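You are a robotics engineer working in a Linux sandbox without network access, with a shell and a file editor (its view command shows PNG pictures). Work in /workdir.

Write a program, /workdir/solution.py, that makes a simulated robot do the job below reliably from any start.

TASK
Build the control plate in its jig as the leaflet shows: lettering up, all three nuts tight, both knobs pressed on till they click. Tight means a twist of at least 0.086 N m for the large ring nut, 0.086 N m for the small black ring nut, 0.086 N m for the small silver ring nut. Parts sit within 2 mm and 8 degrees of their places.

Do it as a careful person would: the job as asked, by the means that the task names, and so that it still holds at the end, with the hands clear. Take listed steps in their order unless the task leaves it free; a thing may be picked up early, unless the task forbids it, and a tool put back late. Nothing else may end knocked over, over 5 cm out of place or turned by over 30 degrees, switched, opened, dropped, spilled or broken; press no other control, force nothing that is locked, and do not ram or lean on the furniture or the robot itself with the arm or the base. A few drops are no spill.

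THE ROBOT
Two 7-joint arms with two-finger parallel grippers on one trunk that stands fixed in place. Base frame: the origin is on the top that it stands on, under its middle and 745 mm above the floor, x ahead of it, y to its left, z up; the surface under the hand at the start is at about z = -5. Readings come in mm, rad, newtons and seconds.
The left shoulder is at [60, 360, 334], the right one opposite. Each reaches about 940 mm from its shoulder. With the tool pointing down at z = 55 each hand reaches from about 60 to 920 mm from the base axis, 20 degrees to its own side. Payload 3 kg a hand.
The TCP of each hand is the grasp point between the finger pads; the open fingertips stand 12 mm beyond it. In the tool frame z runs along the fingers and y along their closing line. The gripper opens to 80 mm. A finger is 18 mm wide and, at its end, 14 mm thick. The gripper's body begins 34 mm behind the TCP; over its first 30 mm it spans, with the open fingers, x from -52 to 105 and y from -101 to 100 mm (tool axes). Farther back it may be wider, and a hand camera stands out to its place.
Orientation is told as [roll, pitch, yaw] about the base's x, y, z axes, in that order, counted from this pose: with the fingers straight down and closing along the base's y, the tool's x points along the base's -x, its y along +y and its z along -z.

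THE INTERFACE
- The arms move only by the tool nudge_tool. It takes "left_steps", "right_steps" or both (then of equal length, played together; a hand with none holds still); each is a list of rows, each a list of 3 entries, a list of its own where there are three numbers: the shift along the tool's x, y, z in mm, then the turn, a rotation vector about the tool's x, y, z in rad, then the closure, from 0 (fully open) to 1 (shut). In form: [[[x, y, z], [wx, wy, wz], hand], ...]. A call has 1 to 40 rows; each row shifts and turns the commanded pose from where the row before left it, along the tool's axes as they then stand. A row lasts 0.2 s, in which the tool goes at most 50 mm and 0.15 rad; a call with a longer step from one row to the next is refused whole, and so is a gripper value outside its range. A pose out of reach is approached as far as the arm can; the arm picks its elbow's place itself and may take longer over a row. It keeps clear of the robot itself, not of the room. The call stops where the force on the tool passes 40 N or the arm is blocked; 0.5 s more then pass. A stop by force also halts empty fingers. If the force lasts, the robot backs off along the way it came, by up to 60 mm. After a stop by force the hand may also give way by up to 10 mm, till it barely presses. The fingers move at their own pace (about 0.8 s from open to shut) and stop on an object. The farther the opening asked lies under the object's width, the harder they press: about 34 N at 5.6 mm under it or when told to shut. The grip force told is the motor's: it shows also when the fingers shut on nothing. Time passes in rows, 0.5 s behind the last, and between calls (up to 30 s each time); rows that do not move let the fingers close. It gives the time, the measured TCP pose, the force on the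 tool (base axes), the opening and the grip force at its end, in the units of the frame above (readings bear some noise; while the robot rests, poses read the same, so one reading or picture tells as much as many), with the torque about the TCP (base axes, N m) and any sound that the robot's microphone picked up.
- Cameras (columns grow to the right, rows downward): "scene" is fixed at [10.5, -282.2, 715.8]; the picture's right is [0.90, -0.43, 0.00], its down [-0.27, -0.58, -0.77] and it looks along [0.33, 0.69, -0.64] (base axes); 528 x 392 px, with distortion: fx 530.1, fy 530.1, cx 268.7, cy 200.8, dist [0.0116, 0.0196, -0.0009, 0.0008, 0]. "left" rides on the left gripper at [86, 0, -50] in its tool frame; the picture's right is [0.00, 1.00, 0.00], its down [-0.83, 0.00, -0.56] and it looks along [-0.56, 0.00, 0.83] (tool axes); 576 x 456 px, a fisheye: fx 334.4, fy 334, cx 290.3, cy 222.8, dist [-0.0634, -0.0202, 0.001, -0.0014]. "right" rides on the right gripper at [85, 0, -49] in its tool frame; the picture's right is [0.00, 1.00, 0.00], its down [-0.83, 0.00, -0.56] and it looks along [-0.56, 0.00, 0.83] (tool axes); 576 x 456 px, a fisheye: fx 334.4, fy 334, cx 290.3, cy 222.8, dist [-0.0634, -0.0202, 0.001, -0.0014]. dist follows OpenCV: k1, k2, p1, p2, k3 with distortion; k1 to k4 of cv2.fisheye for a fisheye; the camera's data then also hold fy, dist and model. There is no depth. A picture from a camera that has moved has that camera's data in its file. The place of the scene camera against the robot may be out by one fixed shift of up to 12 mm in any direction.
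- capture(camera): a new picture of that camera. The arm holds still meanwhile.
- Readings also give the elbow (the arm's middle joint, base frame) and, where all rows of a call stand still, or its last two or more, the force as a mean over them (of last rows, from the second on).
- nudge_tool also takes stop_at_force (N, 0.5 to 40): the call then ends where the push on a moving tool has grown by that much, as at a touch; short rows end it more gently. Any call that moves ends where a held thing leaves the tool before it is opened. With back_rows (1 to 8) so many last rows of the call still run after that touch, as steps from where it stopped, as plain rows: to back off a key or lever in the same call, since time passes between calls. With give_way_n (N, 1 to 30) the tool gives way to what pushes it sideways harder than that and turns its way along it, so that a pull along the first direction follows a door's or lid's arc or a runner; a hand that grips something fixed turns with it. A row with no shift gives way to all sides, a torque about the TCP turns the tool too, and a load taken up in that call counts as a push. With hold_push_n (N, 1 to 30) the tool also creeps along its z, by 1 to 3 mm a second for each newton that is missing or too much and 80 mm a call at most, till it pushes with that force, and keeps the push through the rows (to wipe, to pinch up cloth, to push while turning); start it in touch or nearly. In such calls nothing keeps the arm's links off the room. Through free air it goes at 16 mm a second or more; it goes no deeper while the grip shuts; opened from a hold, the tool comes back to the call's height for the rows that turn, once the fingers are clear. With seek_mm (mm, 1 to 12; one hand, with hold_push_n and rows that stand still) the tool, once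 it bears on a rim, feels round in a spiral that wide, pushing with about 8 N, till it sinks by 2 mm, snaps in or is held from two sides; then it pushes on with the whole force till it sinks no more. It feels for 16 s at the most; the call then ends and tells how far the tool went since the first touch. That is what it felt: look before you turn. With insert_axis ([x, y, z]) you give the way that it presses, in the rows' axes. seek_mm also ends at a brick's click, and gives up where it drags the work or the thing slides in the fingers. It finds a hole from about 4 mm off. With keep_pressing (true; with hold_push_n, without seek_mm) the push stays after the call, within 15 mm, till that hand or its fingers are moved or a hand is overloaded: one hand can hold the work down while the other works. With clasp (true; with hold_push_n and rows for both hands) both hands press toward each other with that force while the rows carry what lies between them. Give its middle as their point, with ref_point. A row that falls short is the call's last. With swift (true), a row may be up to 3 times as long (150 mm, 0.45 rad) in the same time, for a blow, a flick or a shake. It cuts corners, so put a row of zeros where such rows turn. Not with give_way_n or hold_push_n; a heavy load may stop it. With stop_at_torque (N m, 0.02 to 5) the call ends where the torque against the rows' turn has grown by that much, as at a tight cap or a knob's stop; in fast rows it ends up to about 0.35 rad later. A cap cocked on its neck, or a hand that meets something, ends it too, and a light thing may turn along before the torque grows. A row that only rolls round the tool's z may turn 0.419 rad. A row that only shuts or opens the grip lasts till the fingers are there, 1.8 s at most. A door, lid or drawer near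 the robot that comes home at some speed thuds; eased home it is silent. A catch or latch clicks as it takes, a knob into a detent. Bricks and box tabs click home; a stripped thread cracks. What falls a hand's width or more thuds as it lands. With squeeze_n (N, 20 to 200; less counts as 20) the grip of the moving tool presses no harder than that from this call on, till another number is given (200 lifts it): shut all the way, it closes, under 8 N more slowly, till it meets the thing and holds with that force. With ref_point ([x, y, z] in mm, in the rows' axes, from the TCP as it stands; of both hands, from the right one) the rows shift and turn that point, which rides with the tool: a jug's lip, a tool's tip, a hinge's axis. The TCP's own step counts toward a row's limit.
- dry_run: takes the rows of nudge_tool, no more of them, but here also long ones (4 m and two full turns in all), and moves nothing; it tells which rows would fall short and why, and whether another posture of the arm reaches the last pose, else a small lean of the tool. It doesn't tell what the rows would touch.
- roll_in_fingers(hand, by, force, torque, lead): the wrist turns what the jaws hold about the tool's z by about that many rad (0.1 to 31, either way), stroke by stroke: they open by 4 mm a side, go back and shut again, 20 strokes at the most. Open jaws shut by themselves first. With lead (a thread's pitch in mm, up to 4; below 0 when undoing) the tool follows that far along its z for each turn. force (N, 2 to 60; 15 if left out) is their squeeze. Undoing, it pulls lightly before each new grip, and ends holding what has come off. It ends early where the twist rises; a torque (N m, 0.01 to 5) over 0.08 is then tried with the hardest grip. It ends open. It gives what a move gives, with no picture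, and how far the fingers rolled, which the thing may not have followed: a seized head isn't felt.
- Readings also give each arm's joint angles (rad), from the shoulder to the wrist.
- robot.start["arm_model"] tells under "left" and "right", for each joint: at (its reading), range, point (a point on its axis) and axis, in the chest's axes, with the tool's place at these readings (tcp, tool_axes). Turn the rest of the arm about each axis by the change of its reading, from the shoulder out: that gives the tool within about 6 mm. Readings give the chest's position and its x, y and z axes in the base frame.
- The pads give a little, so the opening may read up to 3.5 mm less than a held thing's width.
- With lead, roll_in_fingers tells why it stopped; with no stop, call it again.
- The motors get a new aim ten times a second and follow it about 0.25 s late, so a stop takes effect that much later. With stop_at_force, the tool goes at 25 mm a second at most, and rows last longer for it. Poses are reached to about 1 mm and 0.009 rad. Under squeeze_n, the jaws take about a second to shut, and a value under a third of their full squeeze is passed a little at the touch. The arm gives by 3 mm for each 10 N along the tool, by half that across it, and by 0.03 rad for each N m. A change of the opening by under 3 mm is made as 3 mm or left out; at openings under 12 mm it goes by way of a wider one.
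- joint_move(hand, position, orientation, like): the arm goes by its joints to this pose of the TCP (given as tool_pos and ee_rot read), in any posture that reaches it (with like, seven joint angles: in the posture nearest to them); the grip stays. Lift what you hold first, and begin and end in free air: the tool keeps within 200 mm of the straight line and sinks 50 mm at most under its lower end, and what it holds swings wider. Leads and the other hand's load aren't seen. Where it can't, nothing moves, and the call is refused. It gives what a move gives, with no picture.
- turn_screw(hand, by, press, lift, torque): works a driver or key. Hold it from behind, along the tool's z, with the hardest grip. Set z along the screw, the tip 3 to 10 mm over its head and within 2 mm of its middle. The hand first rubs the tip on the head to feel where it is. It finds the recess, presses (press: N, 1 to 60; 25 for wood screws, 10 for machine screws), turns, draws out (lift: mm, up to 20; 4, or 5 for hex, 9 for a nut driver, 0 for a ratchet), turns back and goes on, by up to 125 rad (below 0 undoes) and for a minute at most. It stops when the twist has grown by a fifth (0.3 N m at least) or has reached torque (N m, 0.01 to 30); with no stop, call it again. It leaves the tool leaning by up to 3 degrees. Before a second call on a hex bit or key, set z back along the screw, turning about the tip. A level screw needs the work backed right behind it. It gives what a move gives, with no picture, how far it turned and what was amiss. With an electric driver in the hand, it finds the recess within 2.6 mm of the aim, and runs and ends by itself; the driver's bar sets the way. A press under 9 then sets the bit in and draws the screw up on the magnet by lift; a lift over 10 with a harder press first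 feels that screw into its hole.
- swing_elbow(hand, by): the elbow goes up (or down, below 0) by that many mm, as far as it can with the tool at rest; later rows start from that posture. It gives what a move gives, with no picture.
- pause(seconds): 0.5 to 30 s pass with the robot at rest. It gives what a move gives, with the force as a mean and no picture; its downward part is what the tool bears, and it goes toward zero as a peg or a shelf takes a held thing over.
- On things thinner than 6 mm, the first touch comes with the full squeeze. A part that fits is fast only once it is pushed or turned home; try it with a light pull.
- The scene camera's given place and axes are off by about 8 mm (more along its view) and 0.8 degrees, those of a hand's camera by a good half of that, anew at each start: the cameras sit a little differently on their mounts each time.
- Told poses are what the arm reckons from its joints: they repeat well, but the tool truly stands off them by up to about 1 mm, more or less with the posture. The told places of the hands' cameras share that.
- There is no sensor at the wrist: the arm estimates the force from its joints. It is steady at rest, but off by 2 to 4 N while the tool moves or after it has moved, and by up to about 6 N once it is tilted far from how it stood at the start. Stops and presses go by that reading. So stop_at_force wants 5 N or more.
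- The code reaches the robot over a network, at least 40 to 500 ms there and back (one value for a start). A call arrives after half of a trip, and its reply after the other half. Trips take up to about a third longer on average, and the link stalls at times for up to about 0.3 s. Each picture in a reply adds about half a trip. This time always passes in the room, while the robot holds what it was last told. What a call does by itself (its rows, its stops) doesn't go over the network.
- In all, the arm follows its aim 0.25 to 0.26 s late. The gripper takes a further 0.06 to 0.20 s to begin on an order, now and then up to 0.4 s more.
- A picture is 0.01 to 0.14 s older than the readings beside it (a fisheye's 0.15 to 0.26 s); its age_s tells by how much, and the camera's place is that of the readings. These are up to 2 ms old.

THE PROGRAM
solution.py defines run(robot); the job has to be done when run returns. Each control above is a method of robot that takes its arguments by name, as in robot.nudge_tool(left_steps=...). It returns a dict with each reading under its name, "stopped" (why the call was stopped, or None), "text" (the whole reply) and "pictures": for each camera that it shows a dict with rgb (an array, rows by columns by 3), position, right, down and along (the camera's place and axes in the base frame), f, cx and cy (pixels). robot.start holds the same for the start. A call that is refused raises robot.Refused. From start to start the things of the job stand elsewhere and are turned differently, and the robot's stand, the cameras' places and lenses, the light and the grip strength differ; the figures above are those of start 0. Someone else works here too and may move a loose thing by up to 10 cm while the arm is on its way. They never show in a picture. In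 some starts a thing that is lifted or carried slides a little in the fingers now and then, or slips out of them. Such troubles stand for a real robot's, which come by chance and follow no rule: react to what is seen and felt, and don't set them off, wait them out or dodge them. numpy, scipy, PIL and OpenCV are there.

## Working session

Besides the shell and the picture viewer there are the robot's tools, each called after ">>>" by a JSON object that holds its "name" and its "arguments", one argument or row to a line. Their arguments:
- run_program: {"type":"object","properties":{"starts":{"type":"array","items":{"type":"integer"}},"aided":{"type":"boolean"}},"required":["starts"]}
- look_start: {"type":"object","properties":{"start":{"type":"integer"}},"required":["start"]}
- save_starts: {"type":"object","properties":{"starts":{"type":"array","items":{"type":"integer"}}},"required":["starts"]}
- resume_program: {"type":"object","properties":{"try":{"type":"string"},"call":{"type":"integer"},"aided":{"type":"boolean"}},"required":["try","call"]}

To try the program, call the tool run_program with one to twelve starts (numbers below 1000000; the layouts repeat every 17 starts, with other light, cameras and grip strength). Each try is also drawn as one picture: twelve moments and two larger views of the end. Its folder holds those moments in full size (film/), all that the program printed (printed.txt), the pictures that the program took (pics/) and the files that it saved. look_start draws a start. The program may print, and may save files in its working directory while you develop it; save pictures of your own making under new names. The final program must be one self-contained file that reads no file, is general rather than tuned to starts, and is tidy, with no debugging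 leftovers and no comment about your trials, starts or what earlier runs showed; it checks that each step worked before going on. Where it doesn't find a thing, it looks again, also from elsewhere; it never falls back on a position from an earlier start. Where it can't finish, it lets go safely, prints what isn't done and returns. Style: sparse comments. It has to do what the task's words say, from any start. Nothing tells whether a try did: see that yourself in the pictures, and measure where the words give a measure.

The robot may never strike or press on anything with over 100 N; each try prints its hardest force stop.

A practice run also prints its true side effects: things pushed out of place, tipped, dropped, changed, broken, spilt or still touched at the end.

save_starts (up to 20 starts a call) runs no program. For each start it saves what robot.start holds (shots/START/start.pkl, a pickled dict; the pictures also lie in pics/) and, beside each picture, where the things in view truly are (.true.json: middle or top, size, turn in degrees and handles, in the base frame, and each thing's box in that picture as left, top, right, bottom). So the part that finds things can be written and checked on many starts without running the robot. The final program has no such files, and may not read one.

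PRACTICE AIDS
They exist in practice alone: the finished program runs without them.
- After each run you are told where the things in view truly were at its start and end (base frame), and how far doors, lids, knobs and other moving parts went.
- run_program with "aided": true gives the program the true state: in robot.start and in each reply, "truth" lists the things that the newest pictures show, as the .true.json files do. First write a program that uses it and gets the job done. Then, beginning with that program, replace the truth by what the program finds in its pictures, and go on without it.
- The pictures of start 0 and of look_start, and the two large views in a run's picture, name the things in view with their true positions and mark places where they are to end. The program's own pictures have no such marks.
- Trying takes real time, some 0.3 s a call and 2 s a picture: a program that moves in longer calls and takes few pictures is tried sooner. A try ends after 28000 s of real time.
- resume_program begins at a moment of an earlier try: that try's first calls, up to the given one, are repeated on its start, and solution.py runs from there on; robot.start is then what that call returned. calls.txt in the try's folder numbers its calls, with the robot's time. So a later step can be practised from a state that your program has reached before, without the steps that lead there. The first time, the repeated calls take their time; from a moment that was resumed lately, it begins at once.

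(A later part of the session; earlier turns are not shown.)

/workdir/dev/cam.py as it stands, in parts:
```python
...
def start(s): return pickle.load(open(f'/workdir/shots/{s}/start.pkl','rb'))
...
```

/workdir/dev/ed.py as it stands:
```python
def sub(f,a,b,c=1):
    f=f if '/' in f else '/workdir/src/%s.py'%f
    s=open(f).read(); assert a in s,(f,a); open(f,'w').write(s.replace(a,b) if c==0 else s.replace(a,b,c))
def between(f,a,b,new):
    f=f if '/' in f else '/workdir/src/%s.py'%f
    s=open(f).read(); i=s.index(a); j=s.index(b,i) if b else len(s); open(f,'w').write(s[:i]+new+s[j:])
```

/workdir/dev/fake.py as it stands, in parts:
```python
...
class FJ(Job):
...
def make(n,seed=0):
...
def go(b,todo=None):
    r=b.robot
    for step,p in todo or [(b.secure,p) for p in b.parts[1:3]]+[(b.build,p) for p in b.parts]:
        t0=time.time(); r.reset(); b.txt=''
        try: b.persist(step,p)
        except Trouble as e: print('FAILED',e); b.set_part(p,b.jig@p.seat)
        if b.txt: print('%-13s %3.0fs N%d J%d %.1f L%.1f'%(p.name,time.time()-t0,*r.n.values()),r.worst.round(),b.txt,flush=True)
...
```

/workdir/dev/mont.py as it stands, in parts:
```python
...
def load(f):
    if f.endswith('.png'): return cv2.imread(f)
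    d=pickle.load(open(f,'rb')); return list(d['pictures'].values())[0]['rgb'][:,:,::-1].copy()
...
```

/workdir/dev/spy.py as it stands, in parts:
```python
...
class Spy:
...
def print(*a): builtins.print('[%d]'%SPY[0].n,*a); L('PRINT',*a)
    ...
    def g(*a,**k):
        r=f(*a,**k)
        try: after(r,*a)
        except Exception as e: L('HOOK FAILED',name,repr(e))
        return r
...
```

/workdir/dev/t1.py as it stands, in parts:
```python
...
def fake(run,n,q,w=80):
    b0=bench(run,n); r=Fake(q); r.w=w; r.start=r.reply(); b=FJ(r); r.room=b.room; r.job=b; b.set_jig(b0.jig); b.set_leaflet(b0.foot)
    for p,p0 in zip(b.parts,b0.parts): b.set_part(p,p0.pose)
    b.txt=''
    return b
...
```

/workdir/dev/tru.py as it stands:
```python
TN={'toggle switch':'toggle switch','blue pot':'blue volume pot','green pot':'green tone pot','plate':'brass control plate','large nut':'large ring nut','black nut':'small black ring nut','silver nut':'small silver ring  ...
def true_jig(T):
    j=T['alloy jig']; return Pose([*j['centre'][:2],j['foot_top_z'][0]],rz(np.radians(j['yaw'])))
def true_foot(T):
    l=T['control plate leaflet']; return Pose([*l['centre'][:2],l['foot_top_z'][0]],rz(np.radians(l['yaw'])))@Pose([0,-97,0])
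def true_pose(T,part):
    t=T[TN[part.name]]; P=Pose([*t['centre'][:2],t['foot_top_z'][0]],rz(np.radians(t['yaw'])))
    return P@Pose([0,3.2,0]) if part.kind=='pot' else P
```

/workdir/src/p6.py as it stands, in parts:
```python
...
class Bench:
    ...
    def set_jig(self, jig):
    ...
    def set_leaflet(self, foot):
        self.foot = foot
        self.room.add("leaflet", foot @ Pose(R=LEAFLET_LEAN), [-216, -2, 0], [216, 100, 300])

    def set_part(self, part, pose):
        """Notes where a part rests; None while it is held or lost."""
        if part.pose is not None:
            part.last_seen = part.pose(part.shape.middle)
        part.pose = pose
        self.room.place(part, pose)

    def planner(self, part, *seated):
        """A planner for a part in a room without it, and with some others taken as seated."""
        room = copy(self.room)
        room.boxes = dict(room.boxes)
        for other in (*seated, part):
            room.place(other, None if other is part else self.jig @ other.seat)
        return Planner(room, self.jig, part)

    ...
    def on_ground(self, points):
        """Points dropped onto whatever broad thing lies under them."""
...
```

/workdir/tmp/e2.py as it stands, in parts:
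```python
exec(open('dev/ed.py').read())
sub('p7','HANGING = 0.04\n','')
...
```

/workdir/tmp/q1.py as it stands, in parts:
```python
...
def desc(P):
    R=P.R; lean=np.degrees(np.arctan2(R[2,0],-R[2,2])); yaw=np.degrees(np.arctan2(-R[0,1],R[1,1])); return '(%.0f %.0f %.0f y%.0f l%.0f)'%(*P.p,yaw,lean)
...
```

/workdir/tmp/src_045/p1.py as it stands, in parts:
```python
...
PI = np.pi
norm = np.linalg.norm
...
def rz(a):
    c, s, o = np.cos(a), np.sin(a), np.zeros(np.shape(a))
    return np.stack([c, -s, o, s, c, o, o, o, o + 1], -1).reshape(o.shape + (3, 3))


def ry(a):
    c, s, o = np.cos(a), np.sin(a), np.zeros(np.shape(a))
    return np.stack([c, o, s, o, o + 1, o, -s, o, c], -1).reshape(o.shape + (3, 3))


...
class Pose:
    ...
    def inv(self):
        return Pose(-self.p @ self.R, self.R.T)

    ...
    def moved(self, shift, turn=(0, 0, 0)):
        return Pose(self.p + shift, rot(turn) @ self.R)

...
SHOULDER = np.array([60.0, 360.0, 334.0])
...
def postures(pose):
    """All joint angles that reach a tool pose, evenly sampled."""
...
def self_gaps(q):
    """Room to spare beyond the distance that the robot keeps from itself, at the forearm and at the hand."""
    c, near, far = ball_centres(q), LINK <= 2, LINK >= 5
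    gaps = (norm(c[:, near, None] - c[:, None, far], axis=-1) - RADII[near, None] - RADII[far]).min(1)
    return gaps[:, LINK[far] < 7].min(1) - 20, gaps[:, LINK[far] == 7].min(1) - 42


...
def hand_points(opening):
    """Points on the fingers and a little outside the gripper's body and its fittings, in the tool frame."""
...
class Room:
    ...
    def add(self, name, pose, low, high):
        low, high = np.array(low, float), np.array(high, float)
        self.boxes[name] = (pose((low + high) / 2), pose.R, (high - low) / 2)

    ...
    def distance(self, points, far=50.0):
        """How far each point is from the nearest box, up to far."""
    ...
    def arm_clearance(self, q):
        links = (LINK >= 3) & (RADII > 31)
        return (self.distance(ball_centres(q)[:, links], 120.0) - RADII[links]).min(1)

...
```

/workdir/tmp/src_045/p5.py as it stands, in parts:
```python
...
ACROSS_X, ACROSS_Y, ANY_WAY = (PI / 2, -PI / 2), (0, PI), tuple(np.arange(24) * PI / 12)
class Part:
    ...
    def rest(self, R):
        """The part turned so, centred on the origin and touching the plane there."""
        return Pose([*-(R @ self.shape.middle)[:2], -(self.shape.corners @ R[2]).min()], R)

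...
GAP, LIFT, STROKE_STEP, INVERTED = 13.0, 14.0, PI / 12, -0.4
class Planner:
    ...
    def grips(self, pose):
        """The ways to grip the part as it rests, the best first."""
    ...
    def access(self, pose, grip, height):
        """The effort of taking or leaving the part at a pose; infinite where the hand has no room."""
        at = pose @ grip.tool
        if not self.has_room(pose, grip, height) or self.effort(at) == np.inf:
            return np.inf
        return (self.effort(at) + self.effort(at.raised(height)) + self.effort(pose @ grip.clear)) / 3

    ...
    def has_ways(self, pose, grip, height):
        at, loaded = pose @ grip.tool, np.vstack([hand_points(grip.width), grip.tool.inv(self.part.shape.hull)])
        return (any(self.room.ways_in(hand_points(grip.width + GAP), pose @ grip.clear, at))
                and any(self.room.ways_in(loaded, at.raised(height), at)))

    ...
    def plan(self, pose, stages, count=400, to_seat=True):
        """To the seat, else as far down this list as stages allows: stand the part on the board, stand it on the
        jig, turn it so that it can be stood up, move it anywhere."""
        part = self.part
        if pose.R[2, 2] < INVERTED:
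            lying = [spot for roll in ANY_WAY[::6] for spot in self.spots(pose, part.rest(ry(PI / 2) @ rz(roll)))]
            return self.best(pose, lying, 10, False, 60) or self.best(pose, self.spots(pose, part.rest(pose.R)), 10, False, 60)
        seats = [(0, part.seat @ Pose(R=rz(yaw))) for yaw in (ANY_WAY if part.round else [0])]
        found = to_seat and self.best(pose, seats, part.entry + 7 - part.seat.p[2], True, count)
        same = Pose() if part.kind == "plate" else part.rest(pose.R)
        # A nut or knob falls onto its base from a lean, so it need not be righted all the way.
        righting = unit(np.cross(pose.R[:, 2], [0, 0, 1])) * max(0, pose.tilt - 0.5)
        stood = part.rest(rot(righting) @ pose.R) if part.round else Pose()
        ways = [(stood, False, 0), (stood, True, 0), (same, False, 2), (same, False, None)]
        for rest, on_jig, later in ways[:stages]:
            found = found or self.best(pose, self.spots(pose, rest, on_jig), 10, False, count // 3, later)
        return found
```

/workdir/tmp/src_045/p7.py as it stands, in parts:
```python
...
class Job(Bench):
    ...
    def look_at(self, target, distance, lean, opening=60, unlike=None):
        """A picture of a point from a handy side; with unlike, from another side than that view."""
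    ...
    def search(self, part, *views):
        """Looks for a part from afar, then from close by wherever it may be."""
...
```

```bash
cd /workdir && cat dev/mc.py dev/lay.py; python3 dev/lay.py; tail -30 tmp/o1.txt tmp/o2.txt | cut -c1-220
```

```text
exec(open('/workdir/dev/fake.py').read().split("if __name__")[0])
def case(seed):
    rng=np.random.default_rng(seed); lay=int(rng.integers(17)); b=make(lay); k=seed%9; p=b.parts[k]
    for o in b.parts[:k]: b.set_part(o,b.jig@o.seat)
    a=p.pose.p.copy(); b.set_part(p,None)
    while True:
        t=rng.uniform(0,1); place=b.on_ground(a+t*(b.jig(p.seat.p)-a)+rng.normal(size=3)*(35 if p.round else 15))
        tilt=rng.choice({'nut':[0],'knob':[0,PI/2,PI/2,PI],'plate':[0]}.get(p.kind,[0,PI/2,PI/2,PI/2]))
        R=rz(rng.uniform(0,2*PI))@ry(tilt)@rz(rng.integers(4)*PI/2) if p.kind!='plate' else b.jig.R@rz(rng.normal()*.3)
        P=p.rest(R).moved(place)
        if b.room.distance(P(p.shape.hull)).min()>-0.3 and b.jig.inv(place)[0]>-300: break
    b.set_part(p,P); return lay,b,p
if __name__=='__main__':
  for seed in (range(*map(int,sys.argv[1].split(':'))) if ':' in sys.argv[1] else map(int,sys.argv[1:])):
    lay,b,p=case(seed); t0=time.time(); J=b.jig.inv@p.pose
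    txt='%d lay%d %s %s tilt%.0f:'%(seed,lay,p.name,J(p.shape.middle).round(),np.degrees(J.tilt))
    for i in range(5):
        P0=p.pose
        try: t=b.next_transfer(p,True)
        except Lost: txt+=' FAIL'; break
        except Trouble as e:
            b.set_part(p,P0.moved(p.last_seen-P0(p.shape.middle))); txt+=' drag>%s'%b.jig.inv(p.last_seen).round()
            b.set_part(p,p.pose.raised(b.on_ground(p.last_seen)[2]-p.pose(p.shape.corners)[:,2].min())); continue
        txt+=' d%d w%.0f %s'%(b.room.daring,t.grip.width,'OK' if t.final else 'stage')
        if t.final: break
        b.set_part(p,Pose(b.on_ground(b.jig(t.goal.p))) if p.round and t.goal.tilt<.6 else b.jig@t.goal)
    else: txt+=' LOOP'
    print(txt,'%.0fs'%(time.time()-t0),flush=True)
import sys,os; sys.path.insert(0,'dev')
from cam import *
for s in sorted(map(int,os.listdir('shots')),key=lambda s:(s%17,s)):
    T=truth(s); g=lambda n:(T[n]['centre'],T[n]['yaw'],T[n]['tilt']) if n in T else None
    print(s%17,s,*[g(n) for n in('alloy jig','blue volume pot','green tone pot')],np.round(start(s)['left_tool_pos']))
0 0 ([308.0, 375.0, 19.0], -94.0, 0) ([218.0, 367.0, 31.0], -11.0, 0) ([311.0, 605.0, 31.0], 22.0, 0) [314. 422. 358.]
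1 1 ([270.0, 341.0, 20.0], -87.0, 0) ([136.0, 514.0, 19.0], -28.0, 0) ([352.0, 293.0, 33.0], 13.0, 0) [464. 486. 292.]
1 52 ([270.0, 341.0, 19.0], -87.0, 0) ([136.0, 514.0, 17.0], -28.0, 0) ([352.0, 293.0, 31.0], 13.0, 0) [393. 511. 292.]
1 69 ([270.0, 341.0, 22.0], -87.0, 0) ([136.0, 514.0, 20.0], -28.0, 0) ([352.0, 293.0, 34.0], 13.0, 0) [324. 443. 309.]
1 86 ([270.0, 341.0, 14.0], -87.0, 0) None ([351.0, 293.0, 26.0], 13.0, 0) [465. 485. 304.]
2 2 ([294.0, 208.0, 24.0], -91.0, 0) ([363.0, 247.0, 36.0], -89.0, 0) ([412.0, 309.0, 22.0], -72.0, 0) [286. 392. 362.]
3 3 ([297.0, 281.0, 14.0], -93.0, 0) ([414.0, 345.0, 13.0], 162.0, 0) ([209.0, 301.0, 27.0], 146.0, 0) [438. 491. 284.]
4 4 ([296.0, 434.0, 20.0], -91.0, 0) ([169.0, 679.0, 18.0], 94.0, 0) ([151.0, 629.0, 18.0], -76.0, 0) [157. 652. 337.]
5 5 ([242.0, 381.0, 18.0], -83.0, 0) ([324.0, 271.0, 31.0], 63.0, 0) ([364.0, 561.0, 3.0], 166.0, 90) [436. 512. 338.]
5 22 ([242.0, 381.0, 19.0], -83.0, 0) ([324.0, 271.0, 32.0], 63.0, 0) ([364.0, 561.0, 5.0], 166.0, 90) [451. 489. 359.]
5 39 ([242.0, 381.0, 22.0], -83.0, 0) ([324.0, 271.0, 35.0], 63.0, 0) ([365.0, 561.0, 8.0], 166.0, 90) [444. 504. 323.]
5 56 ([242.0, 381.0, 15.0], -83.0, 0) ([324.0, 271.0, 28.0], 63.0, 0) ([364.0, 561.0, 1.0], 166.0, 90) [404. 456. 278.]
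5 73 ([242.0, 381.0, 17.0], -83.0, 0) ([324.0, 271.0, 30.0], 63.0, 0) ([364.0, 561.0, 2.0], 166.0, 90) [481. 503. 350.]
5 90 ([242.0, 381.0, 18.0], -83.0, 0) ([324.0, 271.0, 31.0], 63.0, 0) ([364.0, 561.0, 4.0], 166.0, 90) [330. 492. 309.]
5 107 ([242.0, 381.0, 21.0], -83.0, 0) ([324.0, 271.0, 34.0], 63.0, 0) ([364.0, 561.0, 7.0], 166.0, 90) [378. 456. 282.]
5 124 ([242.0, 381.0, 20.0], -83.0, 0) ([324.0, 271.0, 32.0], 63.0, 0) ([364.0, 561.0, 5.0], 166.0, 90) [461. 488. 314.]
5 141 None ([324.0, 271.0, 29.0], 63.0, 0) ([364.0, 561.0, 1.0], 166.0, 90) [448. 500. 348.]
6 6 ([302.0, 449.0, 15.0], -88.0, 0) ([453.0, 450.0, 1.0], 31.0, 90) ([419.0, 697.0, 14.0], 76.0, 0) [345. 488. 271.]
7 7 ([254.0, 387.0, 21.0], -87.0, 0) ([125.0, 508.0, 20.0], 76.0, 0) ([143.0, 238.0, 20.0], 73.0, 0) [453. 488. 362.]
7 24 ([254.0, 386.0, 16.0], -87.0, 0) ([125.0, 508.0, 15.0], 76.0, 0) ([143.0, 238.0, 15.0], 73.0, 0) [332. 481. 277.]
7 41 None ([125.0, 508.0, 18.0], 76.0, 0) ([143.0, 238.0, 18.0], 73.0, 0) [414. 529. 359.]
7 58 ([254.0, 386.0, 16.0], -87.0, 0) ([125.0, 508.0, 15.0], 76.0, 0) ([143.0, 238.0, 15.0], 73.0, 0) [426. 452. 356.]
7 75 ([254.0, 386.0, 21.0], -87.0, 0) ([125.0, 508.0, 20.0], 76.0, 0) ([143.0, 238.0, 20.0], 73.0, 0) [381. 569. 293.]
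7 92 ([254.0, 386.0, 20.0], -87.0, 0) ([125.0, 508.0, 19.0], 76.0, 0) ([143.0, 238.0, 19.0], 73.0, 0) [308. 416. 353.]
7 109 ([254.0, 386.0, 18.0], -87.0, 0) ([125.0, 508.0, 16.0], 76.0, 0) ([143.0, 238.0, 16.0], 73.0, 0) [298. 443. 343.]
7 126 ([254.0, 386.0, 17.0], -87.0, 0) ([125.0, 508.0, 16.0], 76.0, 0) ([143.0, 238.0, 16.0], 73.0, 0) [406. 537. 300.]
7 143 ([254.0, 387.0, 22.0], -87.0, 0) ([125.0, 508.0, 20.0], 76.0, 0) ([143.0, 238.0, 20.0], 73.0, 0) [396. 548. 306.]
8 8 ([273.0, 365.0, 17.0], -87.0, 0) ([131.0, 446.0, 16.0], 80.0, 0) ([344.0, 382.0, 30.0], -2.0, 0) [351. 510. 346.]
8 59 ([273.0, 365.0, 17.0], -87.0, 0) None ([344.0, 382.0, 29.0], -2.0, 0) [448. 501. 280.]
8 76 ([273.0, 365.0, 22.0], -87.0, 0) ([131.0, 446.0, 21.0], 80.0, 0) ([344.0, 382.0, 35.0], -2.0, 0) [427. 536. 362.]
8 93 ([273.0, 365.0, 18.0], -87.0, 0) ([130.0, 446.0, 16.0], 80.0, 0) ([344.0, 382.0, 30.0], -2.0, 0) [404. 485. 283.]
9 9 ([290.0, 265.0, 20.0], -91.0, 0) ([195.0, 398.0, 32.0], -172.0, 0) ([373.0, 146.0, 32.0], 175.0, 0) [325. 456. 298.]
10 10 ([308.0, 232.0, 18.0], -90.0, 0) ([210.0, 232.0, 30.0], -56.0, 0) ([304.0, 397.0, 30.0], -153.0, 0) [368. 401. 352.]
11 11 ([298.0, 416.0, 14.0], -91.0, 0) ([395.0, 478.0, 27.0], -58.0, 0) ([418.0, 611.0, 13.0], 119.0, 0) [373. 558. 246.]
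12 12 ([299.0, 408.0, 17.0], -91.0, 0) ([397.0, 338.0, 29.0], 88.0, 0) ([307.0, 287.0, 29.0], 3.0, 0) [446. 502. 352.]
13 13 ([304.0, 260.0, 23.0], -87.0, 0) ([246.0, 207.0, 36.0], 78.0, 0) ([171.0, 280.0, 22.0], -177.0, 0) [331. 467. 363.]
14 14 ([271.0, 308.0, 20.0], -90.0, 0) ([402.0, 499.0, 19.0], 123.0, 0) ([364.0, 145.0, 33.0], 97.0, 0) [340. 445. 308.]
15 15 ([265.0, 371.0, 23.0], -90.0, 0) ([195.0, 415.0, 36.0], 52.0, 0) ([398.0, 427.0, 22.0], 10.0, 0) [319. 489. 295.]
15 32 ([316.0, 421.0, 19.0], -90.0, 0) ([245.0, 464.0, 31.0], 52.0, 0) ([448.0, 477.0, 17.0], 10.0, 0) [308. 454. 348.]
15 49 ([265.0, 371.0, 21.0], -90.0, 0) ([195.0, 415.0, 34.0], 52.0, 0) ([398.0, 427.0, 20.0], 10.0, 0) [323. 440. 326.]
15 66 ([315.0, 321.0, 14.0], -90.0, 0) ([245.0, 364.0, 27.0], 52.0, 0) ([448.0, 377.0, 13.0], 10.0, 0) [374. 413. 258.]
15 83 ([316.0, 421.0, 20.0], -90.0, 0) ([245.0, 464.0, 32.0], 52.0, 0) ([448.0, 477.0, 18.0], 10.0, 0) [349. 486. 281.]
15 100 ([265.0, 371.0, 23.0], -90.0, 0) ([195.0, 415.0, 35.0], 52.0, 0) ([398.0, 427.0, 21.0], 10.0, 0) [378. 556. 273.]
15 117 ([316.0, 421.0, 18.0], -90.0, 0) ([245.0, 464.0, 31.0], 52.0, 0) ([448.0, 477.0, 17.0], 10.0, 0) [432. 479. 357.]
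16 16 ([336.0, 207.0, 16.0], -96.0, 0) ([275.0, 339.0, 29.0], -167.0, 0) ([197.0, 288.0, 15.0], -63.0, 0) [366. 379. 250.]tail: option used in invalid context -- 3
```

```bash
cd /workdir && cat > tmp/e1.py <<'E'
exec(open('dev/ed.py').read())
sub('p5','''        seats = [(0, part.seat @ Pose(R=rz(yaw))) for yaw in (ANY_WAY if part.round else [0])]
''','''        seats = [(2 * (yaw > 0 and part.kind == "knob"), part.seat @ Pose(R=rz(yaw))) for yaw in (ANY_WAY if part.round else [0])]
''')
E
python3 tmp/e1.py; cat > tmp/l1.py <<'E'
exec(open('/workdir/dev/fake.py').read().split("if __name__")[0])
for n in range(17):
    b=make(n); J=b.jig.inv; f=J@b.foot
    print(n,b.jig.p.round(),np.degrees(b.jig.yaw).round(),'foot',f.p.round(),np.degrees(f.yaw).round(),[J(p.pose(p.shape.middle)).round().tolist() for p in b.parts[1:3]], 'base in jig',J([0,0,0]).round())
E
python3 tmp/l1.py; for f in tmp/o1.txt tmp/o2.txt; do wc -l $f; grep -E "FAIL|LOOP" $f | cut -c1-200; done
```

```text
0 [308. 375.   9.] -94.0 foot [ 81. 183. -14.] 9.0 [[11.0, -89.0, 22.0], [-233.0, -14.0, 22.0]] base in jig [ 396. -281.   -9.]
1 [270. 341.  11.] -87.0 foot [ 19. 191. -14.] 2.0 [[-183.0, -123.0, 8.0], [49.0, 79.0, 22.0]] base in jig [ 326. -287.  -11.]
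2 [294. 208.  14.] -91.0 foot [-30. 175. -14.] -3.0 [[-40.0, 72.0, 22.0], [-104.0, 119.0, 8.0]] base in jig [ 213. -290.  -14.]
3 [297. 281.   4.] -93.0 foot [-64. 166. -14.] 2.0 [[-67.0, 113.0, 8.0], [-13.0, -91.0, 22.0]] base in jig [ 296. -282.   -4.]
4 [296. 434.  10.] -91.0 foot [ 37. 131. -14.] -3.0 [[-242.0, -134.0, 8.0], [-193.0, -145.0, 8.0]] base in jig [ 439. -288.  -10.]
5 [242. 381.   9.] -83.0 foot [ -7. 178. -14.] -6.0 [[117.0, 65.0, 22.0], [-164.0, 143.0, -5.0]] base in jig [ 349. -287.   -9.]
6 [302. 449.   6.] -88.0 foot [ 42. 182. -14.] -5.0 [[4.0, 151.0, -5.0], [-245.0, 123.0, 8.0]] base in jig [ 438. -317.   -6.]
7 [254. 387.  12.] -87.0 foot [ 90. 144. -14.] 7.0 [[-129.0, -126.0, 8.0], [142.0, -122.0, 8.0]] base in jig [ 373. -274.  -12.]
8 [273. 365.   8.] -87.0 foot [-12. 170. -14.] -10.0 [[-89.0, -141.0, 8.0], [-16.0, 72.0, 22.0]] base in jig [ 350. -292.   -8.]
9 [290. 265.  10.] -91.0 foot [ 73. 165. -14.] -14.0 [[-128.0, -97.0, 22.0], [121.0, 85.0, 22.0]] base in jig [ 270. -285.  -10.]
10 [308. 232.   8.] -90.0 foot [-10. 144. -14.] -5.0 [[-2.0, -95.0, 22.0], [-162.0, -3.0, 22.0]] base in jig [ 232. -308.   -8.]
11 [298. 416.   4.] -91.0 foot [ 74. 181. -14.] 8.0 [[-65.0, 99.0, 22.0], [-195.0, 114.0, 8.0]] base in jig [ 421. -291.   -4.]
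12 [299. 408.   7.] -91.0 foot [105. 154. -14.] 0.0 [[68.0, 96.0, 22.0], [118.0, 10.0, 22.0]] base in jig [ 413. -292.   -7.]
13 [304. 260.  14.] -87.0 foot [  6. 147. -14.] -3.0 [[49.0, -64.0, 22.0], [-24.0, -132.0, 8.0]] base in jig [ 244. -317.  -14.]
14 [271. 308.  11.] -90.0 foot [  7. 202. -14.] -4.0 [[-189.0, 128.0, 8.0], [163.0, 90.0, 22.0]] base in jig [ 308. -271.  -11.]
15 [265. 371.  14.] -90.0 foot [-57. 177. -14.] -1.0 [[-46.0, -73.0, 22.0], [-59.0, 132.0, 8.0]] base in jig [ 371. -265.  -14.]
16 [336. 207.   7.] -96.0 foot [-72. 158. -14.] -3.0 [[-122.0, -73.0, 22.0], [-68.0, -144.0, 8.0]] base in jig [ 241. -313.   -7.]
11 tmp/o1.txt
9 tmp/o2.txt
98 lay5 cream knob [56. 28. 28.] tilt180: d0 w20 stage d0 w20 stage d0 w20 stage d0 w20 stage d0 w20 stage LOOP 116s
```

```bash
cd /workdir && cat > dev/mc2.py <<'E'
exec(open('/workdir/dev/fake.py').read().split("if __name__")[0])
import builtins,io,contextlib
FJ.sight_jig=lambda s,*a: s.jig
FJ.check_pockets=lambda s: s.look_at(s.jig([0, 0, 30]), 160, 0.35)
def layout(seed):
    rng=np.random.default_rng(seed); U=rng.uniform; b=make(int(rng.integers(17)))
    R=rz(np.radians(U(-97,-83))); J=Pose(-R@[U(200,445),U(-320,-263),-U(3,15)],R)
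    for p in b.parts: b.set_part(p,None)
    b.set_jig(J); b.set_leaflet(J@Pose([U(-80,110),U(130,205),-14],rz(np.radians(U(-13,13)))))
    for p in b.parts:
        if p.home: b.set_part(p,J@p.home)
    for p in b.parts[1:3]:
        while True:
            place=b.on_ground(J([U(-260,170),U(-150,150),0]))
            P=p.rest(rz(U(0,7))@(ry(PI/2)@rz(rng.integers(4)*PI/2) if U()<.1 else np.eye(3))).moved(place)
            H=P(p.shape.hull); g=b.on_ground(H)[:,2]
            if place[2]<J.p[2]+1 and b.room.distance(H).min()>-.3 and b.room.distance(np.c_[H[:,:2],0*g+J.p[2]+8],9.).min()>6 and b.room.distance(H+[0,0,20]).min()>5 and norm((place-SHOULDER)[:2])>105 and b.foot.inv(place)[1]<-18: break
        b.set_part(p,P)
    return b
if __name__=='__main__':
  for seed in (range(*map(int,sys.argv[1].split(':'))) if ':' in sys.argv[1] else map(int,sys.argv[1:])):
    b=layout(seed); J=b.jig.inv; t0=time.time()
    print('==',seed,b.jig.p.round(),np.degrees(b.jig.yaw).round(),'foot',(J@b.foot).p.round(),[(J(p.pose(p.shape.middle)).round().tolist(),round(np.degrees(p.pose.tilt))) for p in b.parts[1:3]],flush=True)
    go(b,[(b.secure,p) for p in b.parts[1:3]]+[(b.build,p) for p in b.parts[:int(os.environ.get('K',4))]])
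E
(K=9 nohup python3 dev/mc2.py 0:400 > tmp/m1.txt 2>&1 &) ; (nohup python3 dev/mc2.py 400:800 > tmp/m2.txt 2>&1 &) ; sleep 560; cut -c1-200 tmp/m1.txt | head -40; grep -c == tmp/m?.txt; grep -E "FAIL|Trying|Error" tmp/m?.txt
```

```text
== 0 [330. 192.  13.] -93.0 foot [ 93. 175. -14.] [([-26.0, 131.0, -5.0], 90), ([109.0, -140.0, 8.0], 0)]
toggle switch   3s N16 J5 3.0 L0.0 [ 76.  29. -23.]  | c4/2/1 w13 (294 438 41 y87 l-10)>(333 243 51 y87 l-10)
Trying again: the hand cannot get at the blue pot.
blue pot        9s N27 J11 5.9 L0.5 [67. 32. 30.]  | c5/2/1 w8 (294 438 52 y87 l-10)>(330 190 62 y87 l-10)
green pot       8s N19 J2 1.6 L0.0 [49. 76. 33.]  | c2/1/0 w18 (186 92 27 y23 l10)>(328 140 51 y-3 l10)
plate           5s N22 J5 3.8 L0.1 [52. 93. 45.]  | c1/1/1 w36 (392 388 27 y-93 l0)>(330 192 54 y-93 l0)
large nut      12s N76 J6 3.9 L0.1 [38. 74. 25.]  | c4/0/1 w18 (278 55 33 y87 l0)>(333 244 62 y87 l0)3333333333333333333333333333333
black nut      12s N77 J8 1.4 L0.3 [44. 99. 17.]  | c3/0/1 w14 (275 3 33 y-78 l0)>(330 192 62 y-78 l0)3333333333333333333333333333333
silver nut     11s N76 J7 1.6 L0.4 [64. 99. 19.]  | c3/0/1 w14 (272 -49 33 y-78 l0)>(327 140 62 y-78 l0)3333333333333333333333333333333
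black knob      7s N26 J4 1.1 L0.3 [55. 99. 33.]  | c1/0/1 w20 (361 20 35 y-63 l0)>(330 192 72 y-63 l0)
cream knob      7s N25 J3 1.6 L0.2 [57. 99. 54.]  | c1/0/0 w20 (358 -36 35 y-78 l0)>(327 140 72 y-78 l0)
== 1 [238. 263.   7.] -84.0 foot [  0. 192. -14.] [([-118.0, 87.0, 22.0], 0), ([-202.0, -29.0, 22.0], 0)]
FAILED the hand cannot get at the toggle switch
blue pot       13s N19 J8 3.3 L0.7 [43. 30. -3.]  | c4/1/2 w18 (311 390 35 y32 l0)>(238 263 45 y-174 l0)
green pot       7s N15 J12 6.0 L3.9 [7. 6. 9.]  | c15/5/4 w8 (187 461 47 y-173 l-30)>(244 212 57 y21 l-30)
plate          12s N23 J6 3.6 L0.0 [25.  6. 31.]  | c6/2/3 w36 (266 470 22 y96 l-10)>(238 267 49 y96 l-10)
large nut      25s N79 J12 7.5 L3.5 [ -5. -10.  25.]  | c30/1/6 w18 (214 120 23 y-174 l0)>(238 315 52 y-174 l0)3333333333333333333333333333333
black nut      14s N78 J5 1.8 L0.1 [ 1.  1. 54.]  | c8/1/2 w14 (215 67 27 y-174 l0)>(238 263 56 y-174 l0)3333333333333333333333333333333
silver nut     11s N75 J6 1.9 L0.3 [ 8. 25. 54.]  | c5/0/1 w14 (221 16 27 y171 l0)>(244 211 56 y171 l0)3333333333333333333333333333333
black knob     11s N26 J3 1.2 L0.3 [12. 30. 54.]  | c3/1/3 w20 (297 99 29 y171 l0)>(238 263 66 y171 l0)
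cream knob      7s N26 J5 1.7 L0.4 [31. 31. 54.]  | c1/0/1 w20 (303 43 29 y156 l0)>(244 211 66 y156 l0)
== 2 [334. 384.  10.] -93.0 foot [ 58. 144. -14.] [([-123.0, 127.0, 8.0], 0), ([-214.0, -119.0, 8.0], 0)]
toggle switch   4s N16 J5 1.8 L0.1 [26. 59. 49.]  | c2/0/1 w13 (296 630 38 y87 l-10)>(337 434 48 y87 l-10)
blue pot       11s N19 J5 1.3 L0.0 [26. 56. 42.]  | c4/0/1 w8 (467 500 34 y24 l0)>(334 384 58 y102 l0)
green pot      21s N18 J15 5.6 L4.6 [25. 39. 54.]  | c4/0/2 w18 (227 603 24 y171 l-10)>(330 332 48 y-3 l-10)
plate           6s N22 J9 4.9 L0.1 [25. 39. 54.]  | c1/0/1 w36 (394 580 24 y87 l0)>(334 384 52 y87 l0)
large nut      11s N76 J7 1.8 L0.3 [25. 59. 54.]  | c5/1/1 w18 (282 246 30 y147 l0)>(337 435 60 y147 l0)3333333333333333333333333333333
black nut      13s N75 J7 4.8 L0.0 [28. 52. 54.]  | c5/1/1 w14 (280 194 30 y-78 l0)>(334 384 60 y-78 l0)3333333333333333333333333333333
silver nut     14s N75 J8 6.5 L0.0 [59. 56. 54.]  | c4/1/1 w14 (277 142 30 y87 l0)>(331 332 60 y87 l0)3333333333333333333333333333333
black knob      8s N26 J3 1.4 L0.2 [24. 60. 53.]  | c2/1/1 w20 (366 212 32 y-63 l0)>(334 384 70 y-63 l0)
cream knob      9s N25 J6 4.0 L0.1 [21. 62. 31.]  | c1/0/1 w20 (363 156 32 y117 l0)>(331 332 70 y117 l0)
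== 3 [312. 377.   4.] -94.0 foot [  2. 166. -14.] [([56.0, -116.0, 8.0], 0), ([-259.0, 142.0, 8.0], 0)]
toggle switch   5s N16 J5 1.9 L0.1 [14. 43. 37.]  | c2/0/1 w13 (277 624 32 y86 l-10)>(315 428 42 y86 l-10)
blue pot       33s N41 J9 4.0 L0.0 [14. 11. 27.]  | c8/2/0 w8 (195 326 30 y-38 l55)>(372 239 44 y-109 l55) STAGE | c3/1/1 w18 (373 243 32 y-4 l0)>(312 377 42 y176 l0)
green pot       7s N15 J6 4.5 L3.1 [19. 42. 36.]  | c6/0/1 w8 (470 625 29 y105 l-10)>(309 326 53 y-109 l-10)
plate           8s N17 J7 4.9 L1.4 [42. 36. 54.]  | c1/0/1 w36 (375 572 18 y86 l0)>(312 377 46 y86 l0)
large nut      10s N76 J8 3.4 L0.0 [45. 26. 54.]  | c5/1/1 w18 (258 240 24 y176 l0)>(315 429 54 y176 l0)3333333333333333333333333333333
black nut      13s N77 J8 4.9 L0.1 [ 8. 39. 54.]  | c5/1/1 w14 (254 188 24 y-64 l0)>(312 377 54 y-64 l0)3333333333333333333333333333333
silver nut     14s N75 J11 6.9 L0.1 [25. 34. 54.]  | c5/1/1 w14 (251 136 24 y86 l0)>(308 325 54 y86 l0)3333333333333333333333333333333
black knob      8s N26 J2 1.0 L0.0 [57. 39. 48.]  | c2/1/1 w20 (341 205 26 y71 l0)>(312 377 63 y71 l0)
tmp/m1.txt:7
tmp/m2.txt:12
tmp/m1.txt:Trying again: the hand cannot get at the blue pot.
tmp/m1.txt:FAILED the hand cannot get at the toggle switch
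tmp/m2.txt:FAILED the hand cannot get at the toggle switch
tmp/m2.txt:FAILED the hand cannot get at the toggle switch
tmp/m2.txt:FAILED the hand cannot get at the toggle switch
```

```bash
cd /workdir && sleep 420; grep -c == tmp/m?.txt; cat > dev/mf.py <<'E'
import sys
for f in sys.argv[1:]:
    for blk in open(f).read().split('== ')[1:]:
        L=blk.split('\n'); bad=[l[:90] for l in L if 'FAIL' in l or 'Error' in l]
        if bad: print(L[0],bad)
E
python3 dev/mf.py tmp/m?.txt; python3 - <<'E'
import glob,re,pickle,numpy as np
S={}
for f in glob.glob('/workdir/runs/0[34]*/cal.pkl'):
    n=int(re.search(r'start(\d+)',f).group(1)); S.setdefault(n%17,set()).add((n,*pickle.load(open(f,'rb'))[2][0].round().tolist()))
for k in sorted(S): print(k,sorted(S[k]))
E
```

```text
tmp/m1.txt:9
tmp/m2.txt:20
1 [238. 263.   7.] -84.0 foot [  0. 192. -14.] [([-118.0, 87.0, 22.0], 0), ([-202.0, -29.0, 22.0], 0)] ['FAILED the hand cannot get at the toggle switch']
8 [240. 309.  13.] -83.0 foot [ -6. 163. -14.] [([-214.0, -6.0, 22.0], 0), ([-181.0, -92.0, 22.0], 0)] ['FAILED the hand cannot get at the toggle switch']
401 [277. 207.  14.] -92.0 foot [ 33. 192. -14.] [([-28.0, -75.0, 22.0], 0), ([-176.0, 118.0, 8.0], 0)] ['FAILED the hand cannot get at the toggle switch']
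403 [239. 295.  10.] -84.0 foot [-20. 202. -14.] [([-60.0, 83.0, 9.0], 90), ([12.0, 56.0, 22.0], 0)] ['FAILED the hand cannot get at the toggle switch']
409 [277. 193.   5.] -92.0 foot [-70. 155. -14.] [([-23.0, 137.0, 8.0], 0), ([-140.0, -85.0, 22.0], 0)] ['FAILED the hand cannot get at the toggle switch']
418 [271. 289.  14.] -83.0 foot [ 90. 184. -14.] [([-92.0, 65.0, 22.0], 0), ([115.0, -26.0, 22.0], 0)] ['FAILED the hand cannot get at the toggle switch']
0 [(34, 308.0, 374.0, 5.0), (204, 309.0, 375.0, 8.0)]
1 [(18, 271.0, 340.0, 12.0), (35, 271.0, 341.0, 12.0), (171, 271.0, 340.0, 6.0)]
2 [(19, 294.0, 208.0, 13.0), (206, 296.0, 408.0, 11.0)]
3 [(20, 297.0, 282.0, 9.0), (173, 297.0, 281.0, 12.0)]
4 [(174, 297.0, 434.0, 7.0)]
5 [(22, 242.0, 381.0, 9.0), (39, 242.0, 382.0, 12.0), (175, 242.0, 381.0, 11.0), (192, 241.0, 381.0, 13.0), (209, 241.0, 381.0, 11.0), (226, 243.0, 381.0, 6.0)]
6 [(176, 302.0, 449.0, 6.0)]
7 [(24, 254.0, 386.0, 6.0), (41, 254.0, 386.0, 10.0), (177, 253.0, 386.0, 13.0), (177, 254.0, 386.0, 13.0), (194, 253.0, 386.0, 4.0), (211, 254.0, 387.0, 8.0), (228, 255.0, 387.0, 5.0), (245, 253.0, 387.0, 6.0)]
8 [(25, 273.0, 365.0, 8.0), (42, 273.0, 365.0, 4.0), (178, 273.0, 365.0, 11.0), (212, 274.0, 365.0, 5.0)]
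9 [(179, 290.0, 264.0, 6.0)]
10 [(27, 308.0, 231.0, 6.0), (214, 309.0, 431.0, 12.0)]
11 [(28, 297.0, 217.0, 9.0), (215, 295.0, 216.0, 9.0)]
12 [(29, 299.0, 408.0, 5.0), (182, 299.0, 408.0, 12.0), (216, 299.0, 408.0, 6.0)]
13 [(183, 304.0, 260.0, 10.0)]
14 [(14, 273.0, 306.0, 10.0), (31, 272.0, 308.0, 5.0), (184, 272.0, 308.0, 5.0)]
15 [(15, 265.0, 371.0, 13.0), (32, 316.0, 421.0, 9.0), (185, 315.0, 421.0, 9.0), (219, 315.0, 421.0, 7.0)]
16 [(33, 336.0, 207.0, 12.0), (220, 336.0, 207.0, 9.0)]
```

```bash
cd /workdir && pkill -f mc2.py; cat > tmp/k1.py <<'E'
exec(open('/workdir/dev/mc2.py').read().split("if __name__=='__main__':\n  for seed")[0])
for seed in map(int,sys.argv[1:]):
    b=layout(seed); p=b.parts[0]; b.room.daring=7; pl=b.planner(p); seat=b.jig@p.seat
    print('==',seed,p.pose.p.round(),norm((p.pose.p-SHOULDER)[:2]).round(),seat.p.round(),norm((seat.p-SHOULDER)[:2]).round())
    for name,P,h in (('take',p.pose,LIFT),('seat',seat,16)):
        G=pl.grips(p.pose); ok=[(g,pl.access(P,g,h)) for g in G]; ok=[(g,a) for g,a in ok if a<np.inf]; w=[(g,a) for g,a in ok if pl.has_ways(P,g,h)]
        print(name,len(G),len(ok),len(w),[('%.0f'%g.width,desc(P@g.tool)[-9:],round(a)) for g,a in w[:6]])
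E
python3 tmp/k1.py 418 1 8 401 403 409
```

```text
== 418 [192. 527.  14.] 212.0 [264. 341.  24.] 205.0
take 192 4 0 []
seat 192 101 91 [('13', ' y-83 l0)', 14), ('13', '2 y97 l0)', 14), ('16', 'y-173 l0)', 3), ('13', '-83 l-10)', 21), ('13', 'y-83 l10)', 7), ('13', 'y97 l-10)', 7)]
== 1 [162. 501.   7.] 174.0 [233. 315.  17.] 179.0
take 192 0 0 []
seat 192 33 20 [('16', '174 l-10)', 2), ('11', 'y-69 l10)', 11), ('11', 'y-54 l10)', 10), ('11', ' y21 l10)', 15), ('11', ' y36 l10)', 7), ('11', '111 l-10)', 11)]
== 8 [161. 546.  13.] 212.0 [234. 360.  23.] 174.0
take 192 3 0 []
seat 192 23 15 [('16', '173 l-10)', 2), ('11', 'y-53 l10)', 17), ('11', ' y52 l10)', 14), ('11', '127 l-10)', 17), ('11', '142 l-10)', 4), ('11', '157 l-10)', 3)]
== 401 [234. 453.  14.] 197.0 [279. 259.  24.] 241.0
take 192 0 0 []
seat 192 134 129 [('13', ' y-92 l0)', 1), ('13', '2 y88 l0)', 1), ('16', '2 y-2 l0)', 1), ('16', ' y178 l0)', 1), ('13', '-92 l-10)', 2), ('13', 'y-92 l10)', 1)]
== 403 [163. 533.  10.] 202.0 [233. 347.  20.] 174.0
take 192 0 0 []
seat 192 24 15 [('16', '174 l-10)', 2), ('11', 'y-54 l10)', 10), ('11', ' y36 l10)', 14), ('11', '126 l-10)', 10), ('11', '141 l-10)', 3), ('11', '156 l-10)', 3)]
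== 409 [236. 439.   5.] 193.0 [279. 245.  15.] 248.0
take 192 0 0 []
seat 192 140 136 [('13', ' y-92 l0)', 1), ('13', '3 y88 l0)', 1), ('16', '3 y-2 l0)', 1), ('16', ' y178 l0)', 1), ('13', '-92 l-10)', 2), ('13', 'y-92 l10)', 1)]
```

```bash
cd /workdir && cat > tmp/k2.py <<'E'
exec(open('/workdir/dev/mc2.py').read().split("if __name__=='__main__':\n  for seed")[0])
for seed in map(int,sys.argv[1:]):
    b=layout(seed); p=b.parts[0]; b.room.daring=7; pl=b.planner(p); P=p.pose; room=pl.room
    print('==',seed,p.pose.p.round())
    G=pl.grips(P); print(sorted(set((g.width,round(np.degrees(PI-g.tool.tilt))) for g in G)))
    R=[]
    for g in G:
        at=P@g.tool; q=postures(at); hp=at(hand_points(g.width+GAP))
        hit=[k for k,(c,a,h) in room.boxes.items() if (np.abs((hp-c)@a)<h).all(1).any()]
        if len(q):
            f,h=self_gaps(q); fr=room.arm_clearance(q); m=np.minimum(np.minimum(f+4,h+11),fr-1); i=m.argmax(); R.append((m[i],g.width,desc(at),hit,np.round([f[i],h[i],fr[i]])))
    for r in sorted(R,key=first,reverse=True)[:14]: print(round(r[0]),*r[1:])
E
python3 tmp/k2.py 418 401 403
```

```text
== 418 [192. 527.  14.]
[(11.3, 0), (11.3, 10), (11.3, 20), (13, 0), (13, 10), (13, 20), (13, 30), (13, 40), (13, 50), (13, 55), (13, 57), (13, 60), (13, 63), (13, 65), (13, 68), (13, 70), (16.5, 0), (16.5, 10), (16.5, 20), (16.5, 30), (16.5, 40), (16.5, 50), (16.5, 55), (16.5, 57), (16.5, 60), (16.5, 63), (16.5, 65), (16.5, 68), (16.5, 70)]
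34 11.3 (190 527 55 y172 l-20) ['side wall'] [30. 27. 39.]
22 11.3 (190 527 55 y157 l-20) ['side wall'] [89. 11. 27.]
22 16.5 (195 527 41 y-173 l-30) ['side wall', 'rail -27'] [55. 57. 23.]
22 13 (192 527 42 y97 l0) [] [60. 27. 23.]
22 16.5 (192 527 42 y-173 l0) ['side wall'] [55. 28. 23.]
22 16.5 (194 527 42 y-173 l-20) ['side wall'] [39. 48. 23.]
22 11.3 (190 526 55 y-173 l-20) ['side wall'] [29. 45. 23.]
22 16.5 (195 527 41 y-173 l-40) ['board', 'side wall', ('plate', 'body')] [83. 66. 23.]
22 13 (192 527 42 y-83 l0) ['side wall'] [19. 27. 23.]
22 16.5 (196 527 40 y-173 l-50) ['table', 'board', 'side wall'] [87. 74. 23.]
22 16.5 (193 527 42 y-173 l-10) ['side wall'] [20. 38. 23.]
13 11.3 (191 527 54 y112 l-10) [] [13.  2. 47.]
13 11.3 (191 527 54 y-68 l10) ['side wall'] [10.  2. 48.]
12 11.3 (190 527 55 y-23 l20) ['side wall'] [90. 11. 13.]
== 401 [234. 453.  14.]
[(11.3, 0), (11.3, 10), (11.3, 20), (13, 0), (13, 10), (13, 20), (13, 30), (13, 40), (13, 50), (13, 55), (13, 57), (13, 60), (13, 63), (13, 65), (13, 68), (13, 70), (16.5, 0), (16.5, 10), (16.5, 20), (16.5, 30), (16.5, 40), (16.5, 50), (16.5, 55), (16.5, 57), (16.5, 60), (16.5, 63), (16.5, 65), (16.5, 68), (16.5, 70)]
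27 11.3 (232 453 55 y163 l-20) ['side wall'] [23. 31. 35.]
22 16.5 (237 453 41 y178 l-30) ['side wall'] [40. 64. 23.]
22 16.5 (238 453 41 y178 l-40) ['board', 'side wall', ('plate', 'body')] [71. 74. 23.]
22 16.5 (239 453 40 y178 l-50) ['table', 'board', 'side wall'] [103.  82.  23.]
22 16.5 (236 453 42 y178 l-20) ['side wall'] [27. 54. 23.]
22 11.3 (232 453 55 y178 l-20) ['side wall'] [30. 51. 23.]
22 16.5 (234 453 42 y178 l0) ['side wall'] [57. 32. 23.]
18 11.3 (233 454 55 y148 l-20) ['side wall'] [97. 13. 19.]
12 11.3 (233 454 55 y-32 l20) ['side wall'] [97. 13. 13.]
9 13 (234 453 42 y88 l0) [] [33. -2. 23.]
9 13 (234 453 42 y-92 l0) ['side wall'] [ 9. -2. 23.]
8 11.3 (233 454 55 y-47 l20) ['side wall'] [82. -3. 19.]
8 11.3 (233 454 55 y133 l-20) ['side wall'] [87. -3. 36.]
6 11.3 (234 453 53 y-137 l0) ['side wall'] [34. 32.  7.]
== 403 [163. 533.  10.]
[(11.3, 0), (11.3, 10), (11.3, 20), (13, 0), (13, 10), (13, 20), (13, 30), (13, 40), (13, 50), (13, 55), (13, 57), (13, 60), (13, 63), (13, 65), (13, 68), (13, 70), (16.5, 0), (16.5, 10), (16.5, 20), (16.5, 30), (16.5, 40), (16.5, 50), (16.5, 55), (16.5, 57), (16.5, 60), (16.5, 63), (16.5, 65), (16.5, 68), (16.5, 70)]
22 11.3 (163 533 49 y-159 l0) ['side wall'] [48. 25. 23.]
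22 16.5 (167 534 37 y-174 l-40) ['board', 'side wall', ('plate', 'body')] [66. 45. 23.]
22 16.5 (168 534 36 y-174 l-50) ['table', 'board', 'side wall'] [79. 52. 23.]
22 16.5 (165 534 38 y-174 l-20) ['side wall'] [31. 27. 23.]
22 11.3 (163 533 49 y-144 l0) ['side wall'] [48. 38. 23.]
22 11.3 (163 533 49 y-129 l0) ['side wall'] [50. 35. 23.]
22 11.3 (163 533 49 y-114 l0) ['side wall'] [50. 35. 23.]
22 16.5 (166 534 38 y-174 l-30) ['side wall'] [21. 36. 23.]
22 11.3 (161 533 51 y-174 l-20) ['side wall'] [23. 24. 23.]
21 11.3 (163 533 49 y111 l0) [] [48. 10. 23.]
21 11.3 (163 533 49 y-69 l0) ['side wall'] [49. 10. 23.]
19 16.5 (163 533 38 y-174 l0) ['side wall'] [22.  8. 23.]
19 11.3 (163 533 49 y-174 l0) ['side wall'] [47.  8. 23.]
19 11.3 (163 533 49 y96 l0) [] [50.  8. 23.]
```

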